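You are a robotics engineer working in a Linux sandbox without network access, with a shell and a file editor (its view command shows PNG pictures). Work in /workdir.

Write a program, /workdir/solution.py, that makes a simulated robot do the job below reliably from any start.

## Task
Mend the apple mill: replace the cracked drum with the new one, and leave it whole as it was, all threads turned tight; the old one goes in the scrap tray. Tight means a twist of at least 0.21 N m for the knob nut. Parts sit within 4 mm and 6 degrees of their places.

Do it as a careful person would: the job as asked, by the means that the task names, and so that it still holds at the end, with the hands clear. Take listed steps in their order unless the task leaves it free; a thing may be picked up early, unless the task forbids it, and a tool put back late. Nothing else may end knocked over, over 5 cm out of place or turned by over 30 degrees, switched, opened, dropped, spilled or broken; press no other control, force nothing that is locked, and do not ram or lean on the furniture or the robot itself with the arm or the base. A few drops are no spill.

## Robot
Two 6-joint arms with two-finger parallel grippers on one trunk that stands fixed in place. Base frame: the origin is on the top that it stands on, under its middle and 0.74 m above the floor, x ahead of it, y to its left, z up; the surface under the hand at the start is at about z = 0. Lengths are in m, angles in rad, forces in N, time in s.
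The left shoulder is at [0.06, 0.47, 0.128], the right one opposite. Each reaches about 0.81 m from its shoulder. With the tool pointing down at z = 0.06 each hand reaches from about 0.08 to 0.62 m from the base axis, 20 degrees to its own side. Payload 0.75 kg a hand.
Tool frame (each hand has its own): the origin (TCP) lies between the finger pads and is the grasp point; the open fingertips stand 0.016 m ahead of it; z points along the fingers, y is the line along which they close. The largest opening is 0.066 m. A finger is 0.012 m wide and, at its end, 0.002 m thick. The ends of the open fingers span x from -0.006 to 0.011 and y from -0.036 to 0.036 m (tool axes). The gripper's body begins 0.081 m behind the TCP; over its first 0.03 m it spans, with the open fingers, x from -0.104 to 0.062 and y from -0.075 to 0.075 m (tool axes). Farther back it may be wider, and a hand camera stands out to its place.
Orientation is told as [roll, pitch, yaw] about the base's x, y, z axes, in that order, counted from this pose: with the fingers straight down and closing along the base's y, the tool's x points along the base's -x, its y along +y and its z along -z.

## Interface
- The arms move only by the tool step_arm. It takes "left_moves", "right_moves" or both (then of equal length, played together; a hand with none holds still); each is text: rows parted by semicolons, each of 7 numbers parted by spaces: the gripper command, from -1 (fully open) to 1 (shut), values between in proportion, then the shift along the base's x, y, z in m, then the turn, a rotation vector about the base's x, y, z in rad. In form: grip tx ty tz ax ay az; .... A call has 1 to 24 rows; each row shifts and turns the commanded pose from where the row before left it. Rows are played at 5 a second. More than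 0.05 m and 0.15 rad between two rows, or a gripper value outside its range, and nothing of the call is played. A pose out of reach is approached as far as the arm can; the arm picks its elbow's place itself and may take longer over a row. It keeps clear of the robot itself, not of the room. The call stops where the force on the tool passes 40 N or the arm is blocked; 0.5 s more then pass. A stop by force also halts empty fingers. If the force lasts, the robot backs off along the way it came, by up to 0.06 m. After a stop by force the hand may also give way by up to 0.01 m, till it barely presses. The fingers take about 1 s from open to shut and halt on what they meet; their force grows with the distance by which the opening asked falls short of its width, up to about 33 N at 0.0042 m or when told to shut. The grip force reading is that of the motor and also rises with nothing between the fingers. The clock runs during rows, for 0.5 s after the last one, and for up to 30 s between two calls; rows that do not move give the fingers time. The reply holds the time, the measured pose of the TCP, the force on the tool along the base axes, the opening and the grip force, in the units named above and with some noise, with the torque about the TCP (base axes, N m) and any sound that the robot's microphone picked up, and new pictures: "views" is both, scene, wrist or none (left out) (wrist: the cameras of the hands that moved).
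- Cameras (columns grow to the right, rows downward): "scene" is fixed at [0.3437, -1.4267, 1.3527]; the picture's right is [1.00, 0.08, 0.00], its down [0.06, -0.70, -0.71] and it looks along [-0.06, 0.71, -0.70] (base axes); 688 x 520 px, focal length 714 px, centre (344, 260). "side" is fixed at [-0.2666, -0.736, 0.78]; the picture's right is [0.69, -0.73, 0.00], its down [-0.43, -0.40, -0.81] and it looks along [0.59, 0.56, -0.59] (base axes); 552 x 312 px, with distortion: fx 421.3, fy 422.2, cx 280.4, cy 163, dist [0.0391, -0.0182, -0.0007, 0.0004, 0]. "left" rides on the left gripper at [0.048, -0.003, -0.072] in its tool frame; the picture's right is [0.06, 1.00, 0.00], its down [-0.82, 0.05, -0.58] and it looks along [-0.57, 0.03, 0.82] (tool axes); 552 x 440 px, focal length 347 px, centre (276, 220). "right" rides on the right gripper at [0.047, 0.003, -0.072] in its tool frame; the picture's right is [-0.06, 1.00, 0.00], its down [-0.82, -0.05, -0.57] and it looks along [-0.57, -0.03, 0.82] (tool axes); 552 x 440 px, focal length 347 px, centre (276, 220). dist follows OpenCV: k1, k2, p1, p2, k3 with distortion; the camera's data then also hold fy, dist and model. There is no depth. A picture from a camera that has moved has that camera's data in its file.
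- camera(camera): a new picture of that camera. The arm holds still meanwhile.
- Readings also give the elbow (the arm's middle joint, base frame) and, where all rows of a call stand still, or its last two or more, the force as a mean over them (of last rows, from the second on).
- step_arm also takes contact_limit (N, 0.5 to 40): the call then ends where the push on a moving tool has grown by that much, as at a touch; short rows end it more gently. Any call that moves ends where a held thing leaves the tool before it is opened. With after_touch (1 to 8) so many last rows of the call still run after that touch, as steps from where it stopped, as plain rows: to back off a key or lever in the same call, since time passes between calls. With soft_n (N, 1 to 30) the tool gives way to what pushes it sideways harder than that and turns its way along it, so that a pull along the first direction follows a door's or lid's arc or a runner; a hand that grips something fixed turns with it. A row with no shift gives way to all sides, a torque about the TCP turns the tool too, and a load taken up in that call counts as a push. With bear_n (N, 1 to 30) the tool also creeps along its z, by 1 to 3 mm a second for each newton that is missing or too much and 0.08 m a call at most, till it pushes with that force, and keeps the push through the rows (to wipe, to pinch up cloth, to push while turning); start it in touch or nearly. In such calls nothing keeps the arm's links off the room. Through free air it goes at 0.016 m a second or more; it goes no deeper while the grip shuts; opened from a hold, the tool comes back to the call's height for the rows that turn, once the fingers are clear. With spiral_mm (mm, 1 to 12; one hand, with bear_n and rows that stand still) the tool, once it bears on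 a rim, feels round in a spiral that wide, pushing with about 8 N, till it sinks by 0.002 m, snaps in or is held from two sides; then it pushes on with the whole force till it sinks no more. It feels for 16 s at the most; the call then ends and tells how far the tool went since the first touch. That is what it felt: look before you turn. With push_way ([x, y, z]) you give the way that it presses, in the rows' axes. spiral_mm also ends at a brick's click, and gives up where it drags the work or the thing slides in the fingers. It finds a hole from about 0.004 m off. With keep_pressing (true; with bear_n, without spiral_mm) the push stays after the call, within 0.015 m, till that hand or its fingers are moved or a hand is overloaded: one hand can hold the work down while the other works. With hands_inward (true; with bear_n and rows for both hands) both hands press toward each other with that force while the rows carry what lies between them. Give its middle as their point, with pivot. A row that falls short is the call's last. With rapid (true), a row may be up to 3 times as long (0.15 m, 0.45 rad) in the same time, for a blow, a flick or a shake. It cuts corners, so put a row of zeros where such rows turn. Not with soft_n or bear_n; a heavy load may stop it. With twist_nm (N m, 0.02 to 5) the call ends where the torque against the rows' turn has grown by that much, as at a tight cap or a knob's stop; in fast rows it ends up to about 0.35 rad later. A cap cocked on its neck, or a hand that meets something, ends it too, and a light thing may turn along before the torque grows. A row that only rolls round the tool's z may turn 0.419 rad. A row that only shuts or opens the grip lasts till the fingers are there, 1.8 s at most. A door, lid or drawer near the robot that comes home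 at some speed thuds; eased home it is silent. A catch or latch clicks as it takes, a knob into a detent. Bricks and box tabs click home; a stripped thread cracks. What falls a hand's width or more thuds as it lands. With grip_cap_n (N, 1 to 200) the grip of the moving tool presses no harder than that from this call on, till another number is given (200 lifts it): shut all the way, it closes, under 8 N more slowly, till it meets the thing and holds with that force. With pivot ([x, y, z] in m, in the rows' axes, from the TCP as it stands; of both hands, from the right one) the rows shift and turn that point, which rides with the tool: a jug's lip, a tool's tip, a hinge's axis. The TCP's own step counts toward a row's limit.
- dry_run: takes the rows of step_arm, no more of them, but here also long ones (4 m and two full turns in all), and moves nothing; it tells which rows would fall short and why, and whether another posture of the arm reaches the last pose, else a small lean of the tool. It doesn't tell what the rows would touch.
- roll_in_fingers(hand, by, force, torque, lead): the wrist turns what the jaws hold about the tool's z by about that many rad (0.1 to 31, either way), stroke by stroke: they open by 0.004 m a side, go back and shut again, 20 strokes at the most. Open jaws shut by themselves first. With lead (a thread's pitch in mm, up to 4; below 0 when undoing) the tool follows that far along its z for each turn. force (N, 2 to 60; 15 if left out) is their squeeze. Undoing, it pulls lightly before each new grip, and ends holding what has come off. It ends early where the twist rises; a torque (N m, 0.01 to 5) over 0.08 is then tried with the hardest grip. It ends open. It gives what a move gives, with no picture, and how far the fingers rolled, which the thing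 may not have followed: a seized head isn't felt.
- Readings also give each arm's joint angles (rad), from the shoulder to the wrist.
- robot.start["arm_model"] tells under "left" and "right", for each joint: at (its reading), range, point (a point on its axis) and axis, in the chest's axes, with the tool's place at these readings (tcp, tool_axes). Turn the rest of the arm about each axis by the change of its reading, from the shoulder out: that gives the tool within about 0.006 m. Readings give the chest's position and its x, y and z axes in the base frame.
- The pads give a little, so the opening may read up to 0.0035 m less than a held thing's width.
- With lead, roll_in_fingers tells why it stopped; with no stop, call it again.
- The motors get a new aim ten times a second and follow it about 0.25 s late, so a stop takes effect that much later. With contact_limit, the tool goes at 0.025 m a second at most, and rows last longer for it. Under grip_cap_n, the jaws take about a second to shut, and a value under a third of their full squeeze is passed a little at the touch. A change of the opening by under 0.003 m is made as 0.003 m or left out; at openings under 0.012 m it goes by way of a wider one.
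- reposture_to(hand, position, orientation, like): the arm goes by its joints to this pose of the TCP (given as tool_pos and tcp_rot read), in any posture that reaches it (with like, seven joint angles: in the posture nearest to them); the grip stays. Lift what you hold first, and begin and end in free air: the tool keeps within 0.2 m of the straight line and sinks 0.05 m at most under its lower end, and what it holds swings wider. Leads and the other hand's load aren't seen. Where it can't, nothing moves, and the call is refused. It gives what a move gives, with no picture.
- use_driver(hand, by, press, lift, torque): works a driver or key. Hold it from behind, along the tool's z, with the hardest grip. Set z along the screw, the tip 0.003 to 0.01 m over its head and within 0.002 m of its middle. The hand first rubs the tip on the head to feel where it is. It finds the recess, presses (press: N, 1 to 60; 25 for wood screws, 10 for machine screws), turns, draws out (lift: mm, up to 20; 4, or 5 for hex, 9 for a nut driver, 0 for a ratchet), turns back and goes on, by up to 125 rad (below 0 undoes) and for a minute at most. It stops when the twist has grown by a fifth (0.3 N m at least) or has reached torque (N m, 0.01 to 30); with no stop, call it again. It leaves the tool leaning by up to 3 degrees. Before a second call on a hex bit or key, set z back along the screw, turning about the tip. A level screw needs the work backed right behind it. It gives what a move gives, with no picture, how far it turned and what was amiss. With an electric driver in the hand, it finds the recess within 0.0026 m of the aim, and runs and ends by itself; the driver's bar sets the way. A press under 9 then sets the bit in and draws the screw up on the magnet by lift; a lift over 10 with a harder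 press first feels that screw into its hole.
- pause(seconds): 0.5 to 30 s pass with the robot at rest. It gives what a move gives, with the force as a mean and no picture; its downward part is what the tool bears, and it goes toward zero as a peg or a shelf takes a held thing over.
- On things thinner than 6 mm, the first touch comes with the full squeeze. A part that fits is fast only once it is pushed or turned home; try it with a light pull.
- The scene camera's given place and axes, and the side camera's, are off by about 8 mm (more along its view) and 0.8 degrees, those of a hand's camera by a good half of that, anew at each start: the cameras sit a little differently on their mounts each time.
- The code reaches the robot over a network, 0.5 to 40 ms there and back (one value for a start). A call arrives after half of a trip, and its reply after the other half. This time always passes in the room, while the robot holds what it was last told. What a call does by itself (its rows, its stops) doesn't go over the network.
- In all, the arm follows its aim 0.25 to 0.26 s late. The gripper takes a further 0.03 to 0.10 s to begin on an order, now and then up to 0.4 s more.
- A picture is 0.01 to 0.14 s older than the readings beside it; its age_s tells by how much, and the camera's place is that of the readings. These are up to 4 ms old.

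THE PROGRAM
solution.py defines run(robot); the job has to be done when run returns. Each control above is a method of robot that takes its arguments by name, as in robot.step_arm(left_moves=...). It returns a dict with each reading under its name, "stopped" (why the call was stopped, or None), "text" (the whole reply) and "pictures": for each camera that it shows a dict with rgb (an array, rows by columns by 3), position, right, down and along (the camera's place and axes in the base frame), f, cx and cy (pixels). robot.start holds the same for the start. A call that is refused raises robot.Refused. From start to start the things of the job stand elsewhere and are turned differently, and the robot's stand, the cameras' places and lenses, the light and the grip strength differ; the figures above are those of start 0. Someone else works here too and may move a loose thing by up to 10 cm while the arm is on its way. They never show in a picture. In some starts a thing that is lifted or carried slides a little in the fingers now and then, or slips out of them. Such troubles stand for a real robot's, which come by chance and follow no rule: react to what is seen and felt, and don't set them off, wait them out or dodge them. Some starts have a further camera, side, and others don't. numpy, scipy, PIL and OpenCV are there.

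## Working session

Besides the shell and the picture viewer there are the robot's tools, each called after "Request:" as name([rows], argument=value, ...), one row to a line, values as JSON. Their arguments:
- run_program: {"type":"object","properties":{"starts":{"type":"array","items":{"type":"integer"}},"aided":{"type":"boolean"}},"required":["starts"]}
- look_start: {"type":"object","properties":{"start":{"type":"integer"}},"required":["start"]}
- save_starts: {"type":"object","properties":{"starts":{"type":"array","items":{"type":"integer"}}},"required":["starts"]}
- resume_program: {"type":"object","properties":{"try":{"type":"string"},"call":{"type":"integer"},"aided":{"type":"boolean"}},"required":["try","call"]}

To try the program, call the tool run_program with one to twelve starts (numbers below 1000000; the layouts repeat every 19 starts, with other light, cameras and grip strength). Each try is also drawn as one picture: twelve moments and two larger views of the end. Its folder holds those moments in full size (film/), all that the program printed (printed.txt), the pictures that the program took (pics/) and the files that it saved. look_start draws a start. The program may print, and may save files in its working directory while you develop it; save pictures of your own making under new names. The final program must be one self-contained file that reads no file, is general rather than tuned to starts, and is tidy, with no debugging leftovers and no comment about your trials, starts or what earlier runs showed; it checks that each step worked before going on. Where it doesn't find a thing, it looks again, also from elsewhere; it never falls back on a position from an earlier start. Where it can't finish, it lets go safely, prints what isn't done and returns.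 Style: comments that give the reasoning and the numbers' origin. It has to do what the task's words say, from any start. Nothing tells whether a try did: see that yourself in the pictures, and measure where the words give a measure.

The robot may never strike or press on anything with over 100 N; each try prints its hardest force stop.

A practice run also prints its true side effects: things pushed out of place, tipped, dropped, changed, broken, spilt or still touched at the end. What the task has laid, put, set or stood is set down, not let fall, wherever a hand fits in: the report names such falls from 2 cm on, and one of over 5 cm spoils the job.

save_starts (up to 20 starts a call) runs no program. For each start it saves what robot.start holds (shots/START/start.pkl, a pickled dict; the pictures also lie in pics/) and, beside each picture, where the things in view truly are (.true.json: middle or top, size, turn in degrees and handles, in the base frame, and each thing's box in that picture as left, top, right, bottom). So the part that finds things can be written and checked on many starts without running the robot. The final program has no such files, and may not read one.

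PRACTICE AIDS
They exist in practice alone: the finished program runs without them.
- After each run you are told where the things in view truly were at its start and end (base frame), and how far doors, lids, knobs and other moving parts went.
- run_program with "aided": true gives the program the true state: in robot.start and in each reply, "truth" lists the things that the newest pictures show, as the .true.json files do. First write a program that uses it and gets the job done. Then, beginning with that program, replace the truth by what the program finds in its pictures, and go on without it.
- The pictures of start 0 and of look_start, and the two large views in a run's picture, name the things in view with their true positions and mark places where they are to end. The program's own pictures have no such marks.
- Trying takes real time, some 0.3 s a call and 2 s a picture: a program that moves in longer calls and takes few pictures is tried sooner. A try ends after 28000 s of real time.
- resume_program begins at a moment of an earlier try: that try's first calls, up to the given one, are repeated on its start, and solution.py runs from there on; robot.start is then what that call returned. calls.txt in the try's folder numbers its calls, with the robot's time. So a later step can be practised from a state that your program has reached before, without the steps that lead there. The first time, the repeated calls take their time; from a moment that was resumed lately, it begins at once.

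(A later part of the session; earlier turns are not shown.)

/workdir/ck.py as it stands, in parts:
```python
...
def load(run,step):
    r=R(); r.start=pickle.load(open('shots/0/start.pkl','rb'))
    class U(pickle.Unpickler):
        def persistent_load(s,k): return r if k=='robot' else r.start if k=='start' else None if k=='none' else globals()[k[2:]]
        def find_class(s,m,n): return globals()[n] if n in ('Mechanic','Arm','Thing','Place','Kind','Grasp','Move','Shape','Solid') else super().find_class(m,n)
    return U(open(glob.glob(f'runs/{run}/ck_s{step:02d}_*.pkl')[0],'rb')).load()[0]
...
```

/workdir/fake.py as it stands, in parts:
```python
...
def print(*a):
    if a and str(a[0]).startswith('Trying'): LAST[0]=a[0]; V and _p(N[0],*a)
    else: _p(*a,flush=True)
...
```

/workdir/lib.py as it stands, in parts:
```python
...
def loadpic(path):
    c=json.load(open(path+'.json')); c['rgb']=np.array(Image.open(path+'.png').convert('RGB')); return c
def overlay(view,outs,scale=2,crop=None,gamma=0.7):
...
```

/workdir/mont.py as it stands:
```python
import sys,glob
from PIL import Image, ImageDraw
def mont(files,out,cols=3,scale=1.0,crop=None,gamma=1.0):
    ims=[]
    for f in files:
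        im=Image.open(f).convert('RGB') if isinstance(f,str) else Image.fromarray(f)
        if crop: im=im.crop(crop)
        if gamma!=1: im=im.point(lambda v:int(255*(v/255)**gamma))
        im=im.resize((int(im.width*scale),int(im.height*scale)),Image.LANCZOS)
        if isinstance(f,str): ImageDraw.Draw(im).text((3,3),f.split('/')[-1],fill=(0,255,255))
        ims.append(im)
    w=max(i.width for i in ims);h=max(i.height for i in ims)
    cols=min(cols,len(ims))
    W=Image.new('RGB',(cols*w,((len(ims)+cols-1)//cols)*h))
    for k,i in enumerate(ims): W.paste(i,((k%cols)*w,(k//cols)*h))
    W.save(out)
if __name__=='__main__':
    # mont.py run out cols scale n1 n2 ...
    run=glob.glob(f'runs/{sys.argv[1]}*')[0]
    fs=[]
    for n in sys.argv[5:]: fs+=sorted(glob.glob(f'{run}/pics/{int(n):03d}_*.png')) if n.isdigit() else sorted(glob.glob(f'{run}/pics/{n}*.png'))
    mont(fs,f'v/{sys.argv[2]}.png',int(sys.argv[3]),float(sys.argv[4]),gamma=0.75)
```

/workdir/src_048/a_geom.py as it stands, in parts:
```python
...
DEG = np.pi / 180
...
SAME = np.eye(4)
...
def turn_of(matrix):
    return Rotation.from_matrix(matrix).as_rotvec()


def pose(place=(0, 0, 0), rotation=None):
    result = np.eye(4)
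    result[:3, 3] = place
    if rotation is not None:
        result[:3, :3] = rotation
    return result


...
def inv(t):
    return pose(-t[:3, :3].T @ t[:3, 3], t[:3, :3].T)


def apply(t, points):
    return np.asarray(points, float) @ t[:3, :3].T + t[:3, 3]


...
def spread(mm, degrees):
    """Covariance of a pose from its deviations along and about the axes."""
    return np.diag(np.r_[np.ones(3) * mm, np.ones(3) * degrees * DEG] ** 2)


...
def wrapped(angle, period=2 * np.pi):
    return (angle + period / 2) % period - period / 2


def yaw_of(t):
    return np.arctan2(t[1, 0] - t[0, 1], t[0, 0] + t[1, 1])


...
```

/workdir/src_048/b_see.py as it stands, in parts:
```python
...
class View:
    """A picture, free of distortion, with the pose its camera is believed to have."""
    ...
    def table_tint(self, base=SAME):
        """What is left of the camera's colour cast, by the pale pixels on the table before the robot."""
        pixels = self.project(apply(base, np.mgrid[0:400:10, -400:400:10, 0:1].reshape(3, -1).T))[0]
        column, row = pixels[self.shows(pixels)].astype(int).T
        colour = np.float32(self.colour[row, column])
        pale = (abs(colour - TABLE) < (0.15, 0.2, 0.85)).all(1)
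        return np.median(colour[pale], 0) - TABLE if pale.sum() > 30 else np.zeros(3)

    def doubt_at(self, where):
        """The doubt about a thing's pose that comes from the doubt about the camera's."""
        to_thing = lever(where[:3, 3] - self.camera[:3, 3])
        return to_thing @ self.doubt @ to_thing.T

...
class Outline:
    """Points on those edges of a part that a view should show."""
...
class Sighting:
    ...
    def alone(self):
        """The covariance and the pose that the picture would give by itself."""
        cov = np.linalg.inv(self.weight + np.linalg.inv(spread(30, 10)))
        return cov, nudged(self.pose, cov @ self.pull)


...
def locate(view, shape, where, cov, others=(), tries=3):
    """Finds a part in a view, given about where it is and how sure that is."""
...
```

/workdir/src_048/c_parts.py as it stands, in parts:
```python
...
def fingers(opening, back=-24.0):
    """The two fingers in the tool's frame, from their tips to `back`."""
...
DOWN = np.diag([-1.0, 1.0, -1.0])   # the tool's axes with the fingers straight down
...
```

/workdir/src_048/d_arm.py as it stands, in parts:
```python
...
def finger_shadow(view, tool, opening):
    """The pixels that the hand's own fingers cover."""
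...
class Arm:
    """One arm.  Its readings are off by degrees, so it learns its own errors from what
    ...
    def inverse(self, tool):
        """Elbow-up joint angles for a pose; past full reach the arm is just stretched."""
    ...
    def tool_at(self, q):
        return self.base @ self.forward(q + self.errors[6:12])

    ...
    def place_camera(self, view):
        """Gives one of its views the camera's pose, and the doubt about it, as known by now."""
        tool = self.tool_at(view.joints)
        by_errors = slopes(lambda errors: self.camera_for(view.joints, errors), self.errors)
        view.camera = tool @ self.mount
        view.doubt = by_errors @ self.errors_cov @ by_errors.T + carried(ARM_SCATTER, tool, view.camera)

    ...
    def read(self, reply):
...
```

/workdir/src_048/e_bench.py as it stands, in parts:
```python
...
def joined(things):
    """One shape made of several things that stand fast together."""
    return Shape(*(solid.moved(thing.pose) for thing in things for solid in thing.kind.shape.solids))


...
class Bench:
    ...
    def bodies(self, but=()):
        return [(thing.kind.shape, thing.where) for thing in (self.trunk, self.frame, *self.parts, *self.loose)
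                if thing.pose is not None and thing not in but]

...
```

View /workdir/v/a.png

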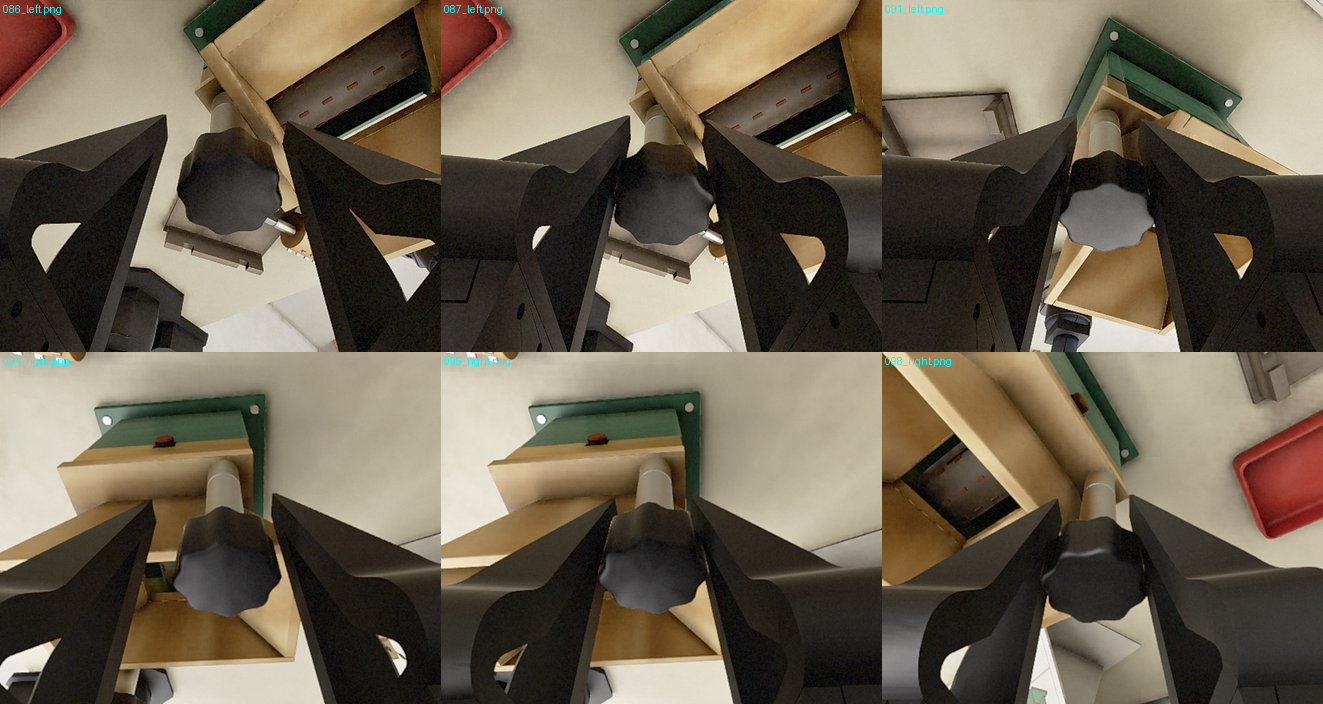

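```bash
cd /workdir && cat ck.py | cut -c1-250; cat lib.py | cut -c1-220 | head -40; cat runs/051_start72/pics/094_right.json | tr -d ' \n' | cut -c1-600
```

```text
"""load(run_start, step) -> Mechanic from a checkpoint; why(b,thing) lists grasps"""
import sys,io,glob
exec(open('top.py').read().split("if __name__=='__main__':\n    out")[0])
def load(run,step):
    r=R(); r.start=pickle.load(open('shots/0/start.pkl','rb'))
    class U(pickle.Unpickler):
        def persistent_load(s,k): return r if k=='robot' else r.start if k=='start' else None if k=='none' else globals()[k[2:]]
        def find_class(s,m,n): return globals()[n] if n in ('Mechanic','Arm','Thing','Place','Kind','Grasp','Move','Shape','Solid') else super().find_class(m,n)
    return U(open(glob.glob(f'runs/{run}/ck_s{step:02d}_*.pkl')[0],'rb')).load()[0]
def p6(t): return np.r_[t[:3,3],Rotation.from_matrix(t[:3,:3]).as_euler('xyz')/DEG].round(0).tolist()
def why(b,t,n=8):
    rows=[]
    for a in b.arms:
        for g in t.kind.grasps:
            tool=t.pose@g.tool; e=(t.place or TABLE_TOP).effort(a,tool)
            if np.isfinite(e):
                per=[(min(b.clearance(apply(o.where,o.kind.shape.skin[0]),a,x,w) for x,w in ((tool,g.opening),(a.within_reach(tool@pose(-50*Z)),66))),o.name) for o in (b.trunk,b.frame,*b.parts,*b.loose) if o is not t and o.pose is not None]
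                rows.append((min(per)[0],a.name,round(e,1),tool[:3,2].round(2).tolist(),[(round(r),n) for r,n in sorted(per)[:2]],'table %.1f'%apply(tool,hand_corners(g.opening))[:,2].min()))
    print(t.name,p6(t.pose),'place',t.place and t.place.host.name,len(rows),'reachable')
    for r in sorted(rows,key=lambda r:-r[0])[:n]: print('  %.1f'%r[0],*r[1:])
import glob,os
_d=os.path.dirname(os.path.abspath(__file__))
for _f in sorted(glob.glob(_d+'/src/*.py')): exec(compile(open(_f).read(),_f,'exec'))
np.set_printoptions(precision=2,suppress=True,linewidth=200)
import json,pickle,time
from PIL import Image
def loadpic(path):
    c=json.load(open(path+'.json')); c['rgb']=np.array(Image.open(path+'.png').convert('RGB')); return c
def overlay(view,outs,scale=2,crop=None,gamma=0.7):
    im=(255*(view.rgb/255.)**gamma).astype(np.uint8); im=cv2.resize(im,None,fx=scale,fy=scale,interpolation=cv2.INTER_CUBIC)
    cols=[(0,255,255),(255,0,255),(0,255,0),(60,60,255),(255,255,255)]
    for k,o in enumerate(outs):
        px=o if isinstance(o,np.ndarray) else o.pixels
        for p in px:
            q=(p+.5)*scale-.5; cv2.circle(im,(int(q[0]*8),int(q[1]*8)),8,cols[k%5],-1,cv2.LINE_AA,3)
    if crop: im=im[int(crop[1]*scale):int(crop[3]*scale),int(crop[0]*scale):int(crop[2]*scale)]
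    return im

def loadview(run,n,tint=None):
    f=sorted(glob.glob(f'{_d}/runs/{run}/view_{int(n):04d}_*.pkl') or glob.glob(f'{_d}/runs/{run}*/view_{int(n):04d}_*.pkl'))[0]; d=pickle.load(open(f,'rb'))
    rgb=cv2.imdecode(d['png'],1); C=d['camera']
    v=View(dict(rgb=rgb,f=d['f'],cx=d['centre'][0]+.5,cy=d['centre'][1]+.5,position=C[:3,3]/1000,right=C[:3,0],down=C[:3,1],along=C[:3,2]),np.r_[d.get('tint',(0,0)),0][:3] if tint is None else tint); v.camera=C
    v.blind=np.unpackbits(d['blind'])[:v.blind.size].reshape(v.blind.shape)>0; v.d=d; v.name=f.split('/')[-1][5:-4]
    return v
def d6(c): return np.r_[c[:3], c[3:] / DEG]
def label(im,t):
    im=np.ascontiguousarray(im); cv2.putText(im,t,(4,14),0,.5,(0,255,255),1); return im
{"position":[0.2937,0.0432,0.2558],"right":[0.9922,-0.1234,-0.0218],"down":[-0.0893,-0.8185,0.5675],"along":[-0.0878,-0.5611,-0.8231],"f":346.8,"cx":276.0,"cy":220.0,"age_s":0.043}
```

```bash
cd /workdir && cat > n1.py <<'E'
exec(open('ck.py').read())
from lib import loadpic
def measure(b,a,path,opening):
    v=View(loadpic(path),a.tint); told=v.camera@inv(a.first_mount)   # the robot's own reckoning
    q=a.inverse(told); v.joints=q; a.place_camera(v); v.blind=finger_shadow(v,a.tool_at(q),opening)
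    believed=a.tool_at(q)
    firm=[b.frame,*b.caps,b.hopper]
    s=locate(v,joined(firm),SAME,2*v.doubt_at(SAME)+spread(3,1),b.bodies(firm))
    true=inv(s.pose)@believed
    nut=b.nuts[0].pose@pose(72*Z)
    print(path[-20:],'%.2f/%d'%(s.share,s.count),'believed',believed[:3,3].round(1),'true',true[:3,3].round(1),'z axis',true[:3,2].round(3),'nut in tool',apply(inv(true),nut[:3,3]).round(1),'yaw %.1f'%(wrapped(yaw_of(true@pose(rotation=DOWN)),np.pi/4)/DEG))
for run,side,pics in(('049_start72',1,[('049_start72/pics/082_right',66),('049_start72/pics/085_right',46),('051_start72/pics/094_right',46),('051_start72/pics/095_right',29),('051_start72/pics/098_right',27)]),
                     ('049_start73',0,[('048_start73/pics/078_left',66),('048_start73/pics/081_left',46),('050_start73/pics/086_left',46),('050_start73/pics/087_left',29),('050_start73/pics/091_left',25)])):
    b=load(run,0); a=b.arms[side]
    print('mount err',a.errors[12:15].round(1),(a.errors[15:]/DEG).round(2),'sd',np.sqrt(np.diag(a.errors_cov))[12:15].round(1))
    for p,o in pics: measure(b,a,'runs/'+p,o)
E
python3 n1.py 2>&1 | tail -20
```

```text
mount err [12.4 -1.9 -2. ] [-0.44  0.23 -1.  ] sd [0.3 0.4 0.3]
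art72/pics/082_right 0.84/504 believed [ 36.1  60.6 251.2] true [ 38.5  61.9 254.7] z axis [ 0.04  0.09 -0.99] nut in tool [-7.8  6.2 56. ] yaw -22.1
art72/pics/085_right 0.77/481 believed [ 36.   58.5 208.3] true [ 38.7  61.3 212.3] z axis [ 0.01 -0.01 -1.  ] nut in tool [-3.9  1.8 14.3] yaw -21.2
art72/pics/094_right 0.80/387 believed [ 31.5  55.7 191.6] true [ 34.9  63.4 195.5] z axis [-0.  0. -1.] nut in tool [-5.4  1.3 -2.5] yaw -1.6
art72/pics/095_right 0.83/348 believed [ 35.9  54.  191.6] true [ 39.2  61.6 195.7] z axis [ 0.  0. -1.] nut in tool [-3.7 -3.  -2.3] yaw -1.8
art72/pics/098_right 0.73/317 believed [ 30.2  55.3 191.6] true [ 29.5  65.7 195.6] z axis [-0.04 -0.01 -1.  ] nut in tool [-9.4 -3.5 -2.6] yaw 14.9
mount err [  5.7  -1.1 -14.2] [0.04 0.25 0.41] sd [0.3 0.4 0.3]
tart73/pics/078_left 0.90/239 believed [ 35.1  53.9 243.2] true [ 36.   51.3 243.1] z axis [ 0. -0. -1.] nut in tool [-2.5  6.3 45.1] yaw -21.8
tart73/pics/081_left 0.89/202 believed [ 39.2  57.2 208.3] true [ 40.9  54.4 207.3] z axis [-0.    0.01 -1.  ] nut in tool [3.  5.2 9.4] yaw -21.6
tart73/pics/086_left 0.75/349 believed [ 38.4  57.9 190.5] true [ 41.4  56.7 190.9] z axis [ 0. -0. -1.] nut in tool [-5.   2.3 -7.1] yaw 7.1
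tart73/pics/087_left 0.78/352 believed [ 41.3  53.1 190.6] true [ 44.2  51.7 191. ] z axis [ 0.01 -0.03 -1.  ] nut in tool [-10.1  -0.3  -7.3] yaw 9.8
tart73/pics/091_left 0.76/378 believed [ 46.7  65.3 191.9] true [ 48.7  65.1 192.1] z axis [ 0.01  0.01 -1.  ] nut in tool [-14.5   1.2  -6. ] yaw -20.5
```

```bash
cd /workdir && cat > n2.py <<'E'
exec(open('ck.py').read())
from lib import loadpic,overlay,label
from mont import mont
E=[]
for d in sorted(glob.glob('runs/04[39]_start*')+glob.glob('runs/039_start*')):
    try: b=load(d[5:],0)
    except Exception as e: continue
    for a in b.arms: E.append(np.r_[a.errors[12:15],a.errors[15:]/DEG])
E=np.array(E); print(len(E),'mean',E.mean(0).round(1),'sd',E.std(0).round(1)); print(np.sort(np.linalg.norm(E[:,:3],axis=1)).round(0))
ims=[]
for run,side,pics in(('049_start72',1,[('049_start72/pics/082_right',66),('051_start72/pics/094_right',45.9),('051_start72/pics/095_right',29.1)]),
                     ('049_start73',0,[('048_start73/pics/078_left',66),('050_start73/pics/086_left',46),('050_start73/pics/087_left',28.9)])):
    b=load(run,0); a=b.arms[side]
    for p,o in pics:
        v=View(loadpic('runs/'+p),a.tint); v.camera=a.mount
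        s=locate(v,fingers(o),SAME,spread(3,0.5))
        print(p,'%.2f/%d'%(s.share,s.count),s.pose[:3,3].round(1),(turn_of(s.pose[:3,:3])/DEG).round(1))
        ims.append(overlay(v,[Outline(v,fingers(o),SAME)],0.8,gamma=.6))
mont(ims,'v/a.png',3)
E
python3 n2.py 2>&1 | tail -20
```

```text
48 mean [-0.4  0.3  0.2  0.1  0.1  0. ] sd [4.7 2.5 5.3 0.2 0.1 0.2]
[ 1.  1.  2.  3.  4.  4.  4.  4.  4.  4.  5.  5.  5.  5.  5.  5.  5.  5.  5.  5.  6.  6.  6.  6.  6.  7.  7.  7.  7.  7.  7.  8.  8.  8.  9.  9.  9.  9. 10. 10. 10. 11. 11. 12. 12. 13. 13. 15.]
049_start72/pics/082_right 0.56/142 [ 0.1 -0.2 -0.3] [0.1 0.1 1. ]
051_start72/pics/094_right 0.52/128 [-3.1 -3.3  8. ] [ 0.1 -0.1 -0.6]
051_start72/pics/095_right 0.37/106 [ 2.6 -2.3 -4.9] [ 0.2 -0.   0.2]
048_start73/pics/078_left 0.63/160 [-1.1  1.2  3.3] [0.2 0.  0.1]
050_start73/pics/086_left 0.60/146 [-1.1  1.1  3.4] [ 0.1 -0.1  0.1]
050_start73/pics/087_left 0.49/112 [-1.5  1.2  4.4] [ 0.  -0.1 -0. ]
```

View /workdir/v/a.png

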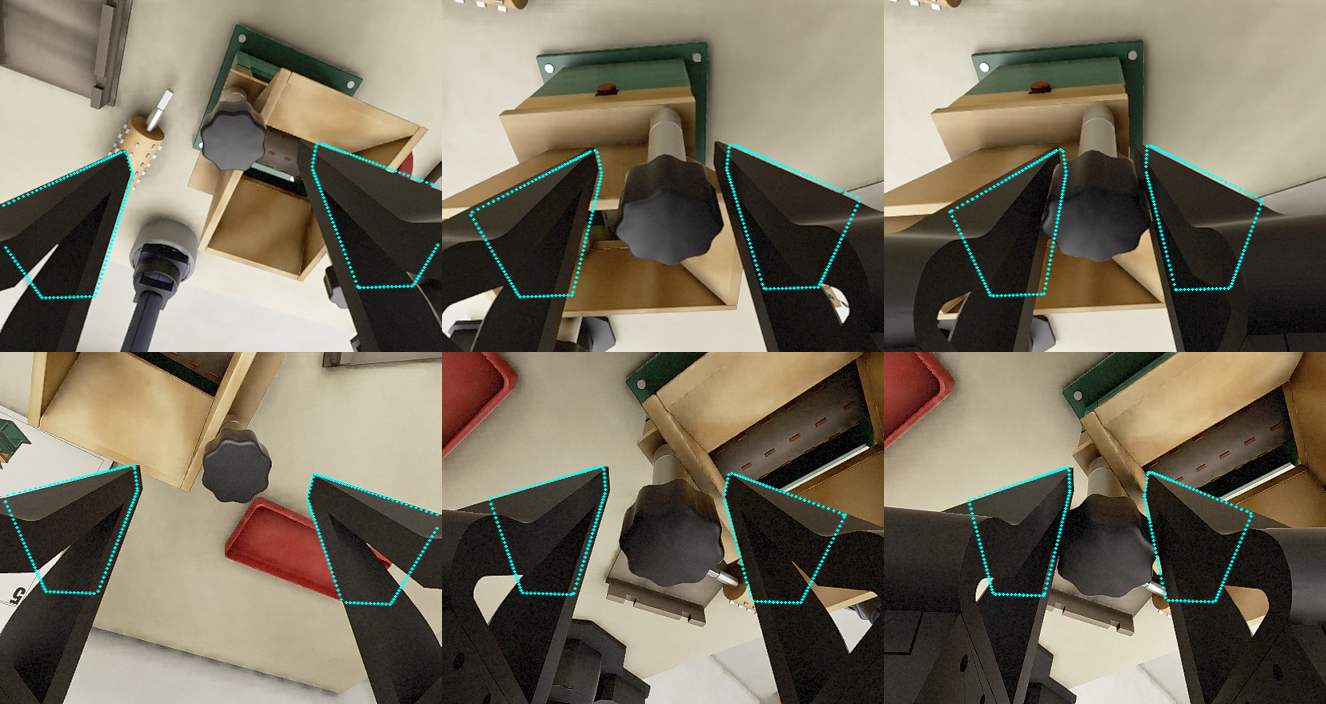

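```bash
cd /workdir; ls -d runs/04[2389]_* | wc -l; ls runs/042_start40/pics 2>/dev/null | wc -l; cat > n3.py <<'E'
from lib import *
from multiprocessing import Pool
def views(d,side,n=6):
    fs=[f for f in sorted(glob.glob(f'{d}/pics/*_{side}.png'),key=lambda f:int(f.split('/')[-1].split('_')[0]))][:n+1]
    tint=View(loadpic(fs[0][:-4])).table_tint()
    return [View(loadpic(f[:-4]),tint) for f in fs]
def nominal(side):
    s=pickle.load(open('shots/0/start.pkl','rb'))
    class R: start=s
    return Arm(R,side).first_mount
NOM={s:nominal(s) for s in('left','right')}
def fit(v,side,mm=4,tries=3,start=SAME):
    v.camera,v.doubt=NOM[side],spread(mm,0.4)
    return locate(v,fingers(65.9),start,v.doubt_at(SAME),tries=tries)
def one(a):
    d,side=a; vs=views(d,side); cur=[fit(v,side) for v in vs]
    wide=[fit(v,side,7,8) for v in vs]
    best=max(cur+wide,key=lambda s:s.merit)
    again=[fit(v,side,1.5,1,best.pose) for v in vs]
    ref=np.median([s.alone()[1][:3,3] for s in again],0)
    e=lambda S:' '.join('%.1f'%np.linalg.norm(s.alone()[1][:3,3]-ref) for s in S)
    return '%s %s ref %s m%.2f | cur %s | wide %s | again %s'%(d[5:],side[0],ref.round(0),best.merit,e(cur[1:]),e(wide[1:]),e(again[1:]))
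if __name__=='__main__':
    jobs=[(d,s) for d in sorted(glob.glob('runs/04[8]_start*')) for s in('left','right')]
    with Pool(2) as p:
        for l in p.imap(one,jobs): print(l)
E
time python3 n3.py 2>&1 | head -40
```

```text
34
0
048_start69 l ref [ 5. -1. -6.] m0.78 | cur 0.0 0.0 0.1 0.0 0.0 0.0 | wide 0.0 0.0 0.1 0.0 0.0 0.0 | again 0.0 0.0 0.1 0.0 0.0 0.0
048_start69 r ref [ 2.  5. -7.] m0.75 | cur 0.2 0.1 0.2 0.1 0.0 0.2 | wide 0.2 0.1 0.2 0.1 0.0 0.2 | again 0.2 0.1 0.2 0.1 0.0 0.2
048_start70 l ref [ 3.  2. -8.] m0.79 | cur 0.0 0.0 0.0 0.1 0.1 0.1 | wide 0.0 0.0 0.0 0.1 0.1 0.1 | again 0.1 0.0 0.0 0.1 0.0 0.1
048_start70 r ref [-2. -2.  5.] m0.65 | cur 0.1 0.2 0.2 0.1 0.0 0.1 | wide 0.1 0.2 0.2 0.0 0.0 0.1 | again 0.1 0.2 0.3 0.1 0.0 0.1
048_start71 l ref [ 2. -6. -3.] m0.73 | cur 0.1 0.0 0.0 0.0 0.0 0.1 | wide 0.1 0.1 0.1 0.0 0.0 0.1 | again 0.1 0.0 0.1 0.0 0.0 0.1
048_start71 r ref [ 2. -1. -2.] m0.73 | cur 0.1 0.0 0.1 0.1 0.1 0.2 | wide 0.1 0.0 0.1 0.1 0.1 0.2 | again 0.1 0.0 0.1 0.1 0.1 0.1
048_start72 l ref [-3. -2. -0.] m0.71 | cur 0.1 0.0 0.1 0.0 0.0 0.1 | wide 0.0 0.0 0.1 0.0 0.0 0.0 | again 0.1 0.0 0.1 0.0 0.0 0.0
048_start72 r ref [-10.  -4.   5.] m0.64 | cur 0.1 0.2 0.3 0.1 0.1 0.2 | wide 0.1 0.1 0.5 0.1 0.1 0.2 | again 0.1 0.2 0.4 0.0 0.0 0.1
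048_start73 l ref [-3.  2. 12.] m0.63 | cur 0.2 0.5 0.2 0.1 0.4 0.5 | wide 0.0 0.1 0.2 0.0 0.2 0.3 | again 0.1 0.0 0.1 0.0 0.0 0.0
048_start73 r ref [-8. -7.  7.] m0.67 | cur 0.0 0.1 0.1 0.1 0.4 0.3 | wide 0.1 0.2 0.1 0.1 0.4 0.1 | again 0.3 0.1 0.1 0.0 0.0 0.1
048_start74 l ref [ 10.   0. -12.] m0.82 | cur 5.3 0.0 0.0 0.0 0.1 10.5 | wide 0.0 0.0 0.1 0.0 0.0 0.0 | again 0.0 0.0 0.0 0.0 0.0 0.1
048_start74 r ref [-6. -2.  1.] m0.67 | cur 0.2 0.0 0.4 0.1 0.2 0.0 | wide 0.2 0.1 0.3 0.1 0.3 0.0 | again 0.1 0.1 0.4 0.1 0.2 0.0
048_start75 l ref [-4. -2.  5.] m0.65 | cur 0.0 0.0 0.1 0.1 0.1 0.2 | wide 0.0 0.1 0.1 0.0 0.1 0.2 | again 0.0 0.1 0.1 0.0 0.1 0.2
048_start75 r ref [ 2. -1. -0.] m0.70 | cur 0.1 0.1 0.1 0.1 0.0 0.1 | wide 0.1 0.1 0.1 0.1 0.0 0.1 | again 0.2 0.1 0.1 0.1 0.0 0.1
048_start76 l ref [1. 1. 3.] m0.69 | cur 0.0 0.0 0.0 0.0 0.0 0.1 | wide 0.1 0.0 0.0 0.0 0.0 0.0 | again 0.0 0.0 0.0 0.0 0.0 0.0
048_start76 r ref [-1. -0. -5.] m0.73 | cur 0.0 0.1 0.1 0.0 0.1 0.1 | wide 0.0 0.0 0.0 0.0 0.0 0.1 | again 0.0 0.0 0.1 0.0 0.0 0.1
048_start77 l ref [ 5. -0. -4.] m0.77 | cur 0.0 0.0 0.1 0.0 0.1 0.1 | wide 0.0 0.1 0.1 0.0 0.1 0.1 | again 0.0 0.0 0.1 0.0 0.1 0.1
048_start77 r ref [ 5.  3. -6.] m0.77 | cur 0.1 0.0 0.1 0.1 0.0 0.2 | wide 0.1 0.0 0.1 0.1 0.0 0.2 | again 0.1 0.1 0.1 0.0 0.0 0.2
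048_start78 l ref [ 13.  -6. -10.] m0.59 | cur 7.5 6.4 5.4 7.5 8.0 8.7 | wide 4.4 4.3 1.7 4.3 4.4 4.3 | again 0.0 0.0 0.0 0.0 0.1 0.1
048_start78 r ref [ 4. -3.  3.] m0.67 | cur 0.0 0.0 0.1 0.1 0.0 0.2 | wide 0.0 0.0 0.1 0.1 0.1 0.2 | again 0.0 0.0 0.1 0.1 0.1 0.2
real	1m3.945s
user	1m57.391s
sys	0m6.102s
```

Request:
save_starts(starts=[69,70,71,72,73,74,75,76,77,78])

```text
shots/69: start.pkl, pics/000_scene.true.json, pics/000_right.true.json, pics/000_left.true.json, pics/000_side.true.json
shots/70: start.pkl, pics/000_scene.true.json, pics/000_right.true.json, pics/000_left.true.json, pics/000_side.true.json
shots/71: start.pkl, pics/000_scene.true.json, pics/000_right.true.json, pics/000_left.true.json, pics/000_side.true.json
shots/72: start.pkl, pics/000_scene.true.json, pics/000_right.true.json, pics/000_left.true.json, pics/000_side.true.json
shots/73: start.pkl, pics/000_scene.true.json, pics/000_right.true.json, pics/000_left.true.json, pics/000_side.true.json
shots/74: start.pkl, pics/000_scene.true.json, pics/000_right.true.json, pics/000_left.true.json, pics/000_side.true.json
shots/75: start.pkl, pics/000_scene.true.json, pics/000_right.true.json, pics/000_left.true.json, pics/000_side.true.json
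shots/76: start.pkl, pics/000_scene.true.json, pics/000_right.true.json, pics/000_left.true.json, pics/000_side.true.json
shots/77: start.pkl, pics/000_scene.true.json, pics/000_right.true.json, pics/000_left.true.json, pics/000_side.true.json
shots/78: start.pkl, pics/000_scene.true.json, pics/000_right.true.json, pics/000_left.true.json, pics/000_side.true.json
```

```bash
cd /workdir && python3 - <<'E'
from lib import *
for n in (0,1,2,69,70,72,73,74,78):
    s=pickle.load(open(f'shots/{n}/start.pkl','rb'))
    class R: start=s
    print(n,[ (Arm(R,k).first_mount[:3,3].round(1),(turn_of(Arm(R,k).first_mount[:3,:3])/DEG).round(1),s['pictures'][k]['f']) for k in('left','right')])
E
```

```text
0 [(array([ 48.2,  -2.8, -71.5]), array([-28.2, -26.4,  83.6]), 346.8), (array([ 48.9,   3. , -71.7]), array([-26.9, -28.6,  90.2]), 346.8)]
1 [(array([ 47.6,  -3.5, -71.6]), array([-28.2, -26.5,  83.6]), 346.8), (array([ 47.4,   2. , -71.7]), array([-27. , -28.6,  90.2]), 346.8)]
2 [(array([ 47.4,  -2.2, -71.7]), array([-28.1, -26.4,  83.6]), 346.8), (array([ 47.5,   3.8, -71.9]), array([-26.9, -28.5,  90.2]), 346.8)]
69 [(array([ 47.4,  -2.4, -71.4]), array([-28.1, -26.6,  83.7]), 346.8), (array([ 47.9,   3.7, -72.1]), array([-26.9, -28.6,  90.3]), 346.8)]
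70 [(array([ 47.6,  -3.1, -71.4]), array([-28.1, -26.5,  83.6]), 346.8), (array([ 47.1,   2.1, -71.9]), array([-26.8, -28.6,  90.1]), 346.8)]
72 [(array([ 47. ,  -2.6, -71.5]), array([-28.1, -26.4,  83.6]), 346.8), (array([ 43.5,   3.1, -67.1]), array([-27. , -28.5,  90.2]), 346.8)]
73 [(array([ 44.1,  -2.4, -66.2]), array([-28.1, -26.6,  83.6]), 346.8), (array([ 47.7,   3. , -69.9]), array([-26.9, -28.6,  90.2]), 346.8)]
74 [(array([ 47. ,  -2.5, -71.6]), array([-28. , -26.4,  83.6]), 346.8), (array([ 47.3,   3.6, -71.8]), array([-26.8, -28.5,  90.2]), 346.8)]
78 [(array([ 47.1,  -2.2, -71.7]), array([-28.1, -26.6,  83.6]), 346.8), (array([ 47.4,   3.7, -72.1]), array([-26.9, -28.6,  90.2]), 346.8)]
```

Request:
save_starts(starts=[900,901,902,903,904,905,906,907,908,909,910,911,912,913,914,915,916,917,918,919])

```text
shots/900: start.pkl, pics/000_scene.true.json, pics/000_right.true.json, pics/000_left.true.json, pics/000_side.true.json
shots/901: start.pkl, pics/000_scene.true.json, pics/000_right.true.json, pics/000_left.true.json, pics/000_side.true.json
shots/902: start.pkl, pics/000_scene.true.json, pics/000_right.true.json, pics/000_left.true.json, pics/000_side.true.json
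shots/903: start.pkl, pics/000_scene.true.json, pics/000_right.true.json, pics/000_left.true.json, pics/000_side.true.json
shots/904: start.pkl, pics/000_scene.true.json, pics/000_right.true.json, pics/000_left.true.json, pics/000_side.true.json
shots/905: start.pkl, pics/000_scene.true.json, pics/000_right.true.json, pics/000_left.true.json, pics/000_side.true.json
shots/906: start.pkl, pics/000_scene.true.json, pics/000_right.true.json, pics/000_left.true.json, pics/000_side.true.json
shots/907: start.pkl, pics/000_scene.true.json, pics/000_right.true.json, pics/000_left.true.json, pics/000_side.true.json
shots/908: start.pkl, pics/000_scene.true.json, pics/000_right.true.json, pics/000_left.true.json, pics/000_side.true.json
shots/909: start.pkl, pics/000_scene.true.json, pics/000_right.true.json, pics/000_left.true.json, pics/000_side.true.json
shots/910: start.pkl, pics/000_scene.true.json, pics/000_right.true.json, pics/000_left.true.json, pics/000_side.true.json
shots/911: start.pkl, pics/000_scene.true.json, pics/000_right.true.json, pics/000_left.true.json, pics/000_side.true.json
shots/912: start.pkl, pics/000_scene.true.json, pics/000_right.true.json, pics/000_left.true.json, pics/000_side.true.json
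shots/913: start.pkl, pics/000_scene.true.json, pics/000_right.true.json, pics/000_left.true.json, pics/000_side.true.json
shots/914: start.pkl, pics/000_scene.true.json, pics/000_right.true.json, pics/000_left.true.json, pics/000_side.true.json
shots/915: start.pkl, pics/000_scene.true.json, pics/000_right.true.json, pics/000_left.true.json, pics/000_side.true.json
shots/916: start.pkl, pics/000_scene.true.json, pics/000_right.true.json, pics/000_left.true.json, pics/000_side.true.json
shots/917: start.pkl, pics/000_scene.true.json, pics/000_right.true.json, pics/000_left.true.json, pics/000_side.true.json
shots/918: start.pkl, pics/000_scene.true.json, pics/000_right.true.json, pics/000_left.true.json, pics/000_side.true.json
shots/919: start.pkl, pics/000_scene.true.json, pics/000_right.true.json, pics/000_left.true.json, pics/000_side.true.json
```

Request:
save_starts(starts=[920,921,922,923,924,925,926,927,928,929,930,931,932,933,934,935,936,937,938,939])

```text
shots/920: start.pkl, pics/000_scene.true.json, pics/000_right.true.json, pics/000_left.true.json, pics/000_side.true.json
shots/921: start.pkl, pics/000_scene.true.json, pics/000_right.true.json, pics/000_left.true.json, pics/000_side.true.json
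shots/922: start.pkl, pics/000_scene.true.json, pics/000_right.true.json, pics/000_left.true.json, pics/000_side.true.json
shots/923: start.pkl, pics/000_scene.true.json, pics/000_right.true.json, pics/000_left.true.json, pics/000_side.true.json
shots/924: start.pkl, pics/000_scene.true.json, pics/000_right.true.json, pics/000_left.true.json, pics/000_side.true.json
shots/925: start.pkl, pics/000_scene.true.json, pics/000_right.true.json, pics/000_left.true.json, pics/000_side.true.json
shots/926: start.pkl, pics/000_scene.true.json, pics/000_right.true.json, pics/000_left.true.json, pics/000_side.true.json
shots/927: start.pkl, pics/000_scene.true.json, pics/000_right.true.json, pics/000_left.true.json, pics/000_side.true.json
shots/928: start.pkl, pics/000_scene.true.json, pics/000_right.true.json, pics/000_left.true.json, pics/000_side.true.json
shots/929: start.pkl, pics/000_scene.true.json, pics/000_right.true.json, pics/000_left.true.json, pics/000_side.true.json
shots/930: start.pkl, pics/000_scene.true.json, pics/000_right.true.json, pics/000_left.true.json, pics/000_side.true.json
shots/931: start.pkl, pics/000_scene.true.json, pics/000_right.true.json, pics/000_left.true.json, pics/000_side.true.json
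shots/932: start.pkl, pics/000_scene.true.json, pics/000_right.true.json, pics/000_left.true.json, pics/000_side.true.json
shots/933: start.pkl, pics/000_scene.true.json, pics/000_right.true.json, pics/000_left.true.json, pics/000_side.true.json
shots/934: start.pkl, pics/000_scene.true.json, pics/000_right.true.json, pics/000_left.true.json, pics/000_side.true.json
shots/935: start.pkl, pics/000_scene.true.json, pics/000_right.true.json, pics/000_left.true.json, pics/000_side.true.json
shots/936: start.pkl, pics/000_scene.true.json, pics/000_right.true.json, pics/000_left.true.json, pics/000_side.true.json
shots/937: start.pkl, pics/000_scene.true.json, pics/000_right.true.json, pics/000_left.true.json, pics/000_side.true.json
shots/938: start.pkl, pics/000_scene.true.json, pics/000_right.true.json, pics/000_left.true.json, pics/000_side.true.json
shots/939: start.pkl, pics/000_scene.true.json, pics/000_right.true.json, pics/000_left.true.json, pics/000_side.true.json
```

```bash
cd /workdir && ls shots | wc -l; cat > n4.py <<'E'
from lib import *
from multiprocessing import Pool
def one(a):
    n,side=a; s=pickle.load(open(f'shots/{n}/start.pkl','rb'))
    class R: start=s
    arm=Arm(R,side); v=View(s['pictures'][side],arm.tint); v.camera,v.doubt=arm.first_mount,spread(4,.4); F=fingers(arm.opening); A=arm.first_mount[:3,:3]
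    cur=locate(v,F,SAME,v.doubt_at(SAME))
    t=time.process_time()
    multi=[locate(v,F,pose(d*A[:,2]),v.doubt_at(SAME)) for d in range(-24,25,8)]
    new=max(multi,key=lambda s:s.merit); new2=locate(v,F,new.pose,v.doubt_at(SAME)); t=time.process_time()-t
    rng=np.random.default_rng(1); v.doubt=spread(2.5,.4)
    ex=[locate(v,F,pose(A@(rng.normal(size=3)*(4,4,0)+(0,0,d))),v.doubt_at(SAME)) for d in np.linspace(-30,30,16)]
    best=max(ex+multi+[cur,new2],key=lambda s:s.merit); best=locate(v,F,best.pose,spread(1,.4)); ref=best.alone()[1][:3,3]
    e=lambda s:np.linalg.norm(s.alone()[1][:3,3]-ref)
    return n,side,ref@A,best.merit,e(cur),cur.merit,e(new),e(new2),new2.merit,t
if __name__=='__main__':
    jobs=[(int(d),s) for d in os.listdir('shots') if d.isdigit() for s in('left','right')]
    with Pool(2) as p: R=p.map(one,jobs)
    pickle.dump(R,open('n4.pkl','wb'))
    P=np.array([r[2] for r in R]); print(len(R),'mean',P.mean(0),'sd',P.std(0),'max',abs(P).max(0),'t',np.mean([r[-1] for r in R]),'merits',np.sort([r[3] for r in R])[[0,1,2,3,len(R)//2]])
    for r in R:
        if max(r[4],r[6],r[7])>0.7: print(r[0],r[1],r[2].round(1),'best %.2f | cur %.1f (%.2f) new %.1f new2 %.1f (%.2f)'%r[3:9])
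E
time python3 n4.py 2>&1 | head -40
```

```text
69
138 mean [-0.41  0.33 -1.01] sd [2.73 2.51 6.16] max [ 9.88  7.25 26.38] t 1.6179981683115952 merits [0.6  0.6  0.61 0.61 0.67]
908 right [ -2.4   3.6 -14. ] best 0.77 | cur 9.1 (0.32) new 0.0 new2 0.0 (0.77)
72 right [-2.4  7.2 17.4] best 0.64 | cur 9.7 (0.52) new 0.0 new2 0.0 (0.64)
78 left [ -4.7  -4.2 -14.6] best 0.75 | cur 3.9 (0.45) new 0.0 new2 0.0 (0.75)
73 left [ -9.9   5.2 -26.4] best 0.68 | cur 36.6 (0.55) new 0.1 new2 0.0 (0.68)
real	6m9.187s
user	11m13.172s
sys	0m38.215s
```

```bash
cd /workdir && cat > n5.py <<'E'
from lib import *
from mont import mont
R={(r[0],r[1]):r for r in pickle.load(open('n4.pkl','rb'))}; ims=[]
for n,side in((73,'left'),(72,'right'),(78,'left')):
    s=pickle.load(open(f'shots/{n}/start.pkl','rb'))
    class B: start=s
    arm=Arm(B,side); A=arm.first_mount[:3,:3]
    for pic in (s['pictures'][side],loadpic(sorted(glob.glob(f'runs/048_start{n}/pics/0[0-4][1-9]_{side}.png'))[0][:-4])):
        v=View(pic,arm.tint); v.camera=arm.first_mount; v.doubt=spread(4,.4); F=fingers(arm.opening)
        fits=[locate(v,F,pose(d*A[:,2]),v.doubt_at(SAME)) for d in range(-24,25,8)]
        print(n,side,' '.join('%.0f:%.2f/%d'%(f.pose[:3,3]@A[:,2],f.merit,f.count) for f in fits))
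        ims.append(overlay(v,[Outline(v,F,max(fits,key=lambda f:f.merit).pose)],0.7,gamma=.6))
mont(ims[::2]+ims[1::2],'v/a.png',3)
print(np.sort([r[2][2] for r in R.values()]).round(0))
E
python3 n5.py
```

```text
73 left -26:0.67/139 -13:0.45/115 6:0.48/130 8:0.55/148 18:0.63/168 18:0.64/171 18:0.63/170
73 left -18:0.53/132 -14:0.49/124 5:0.44/119 6:0.56/151 18:0.61/165 18:0.61/165 18:0.62/166
72 right -17:0.48/112 -15:0.52/120 -1:0.47/124 9:0.52/142 17:0.64/172 17:0.64/173 17:0.64/171
72 right -20:0.35/87 -16:0.47/111 -1:0.54/142 9:0.50/139 18:0.61/165 18:0.61/166 18:0.60/163
78 left -15:0.66/164 -15:0.74/185 -15:0.74/186 -11:0.45/117 1:0.28/78 14:0.22/62 16:0.15/43
78 left -15:0.77/193 -15:0.78/194 -15:0.77/192 -9:0.46/119 2:0.30/83 14:0.25/70 23:0.20/51
[-26. -15. -15. -14. -13. -11. -11. -10. -10. -10.  -9.  -9.  -9.  -8.  -8.  -8.  -8.  -8.  -8.  -8.  -8.  -7.  -7.  -7.  -7.  -6.  -6.  -6.  -6.  -6.  -6.  -6.  -6.  -5.  -5.  -5.  -5.  -5.  -5.
  -5.  -4.  -4.  -4.  -4.  -3.  -3.  -3.  -3.  -3.  -3.  -3.  -3.  -2.  -2.  -2.  -2.  -2.  -2.  -2.  -2.  -2.  -1.  -1.  -1.  -1.  -1.  -1.  -1.  -0.  -0.  -0.  -0.  -0.  -0.  -0.  -0.  -0.   0.
   0.   0.   1.   1.   1.   1.   1.   1.   1.   2.   2.   2.   2.   2.   2.   2.   2.   2.   2.   2.   2.   3.   3.   3.   3.   3.   3.   3.   4.   4.   4.   4.   4.   4.   5.   5.   5.   5.   5.
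   5.   5.   6.   6.   6.   6.   6.   6.   6.   7.   7.   7.   7.   7.   8.   8.   9.   9.  11.  13.  17.]
```

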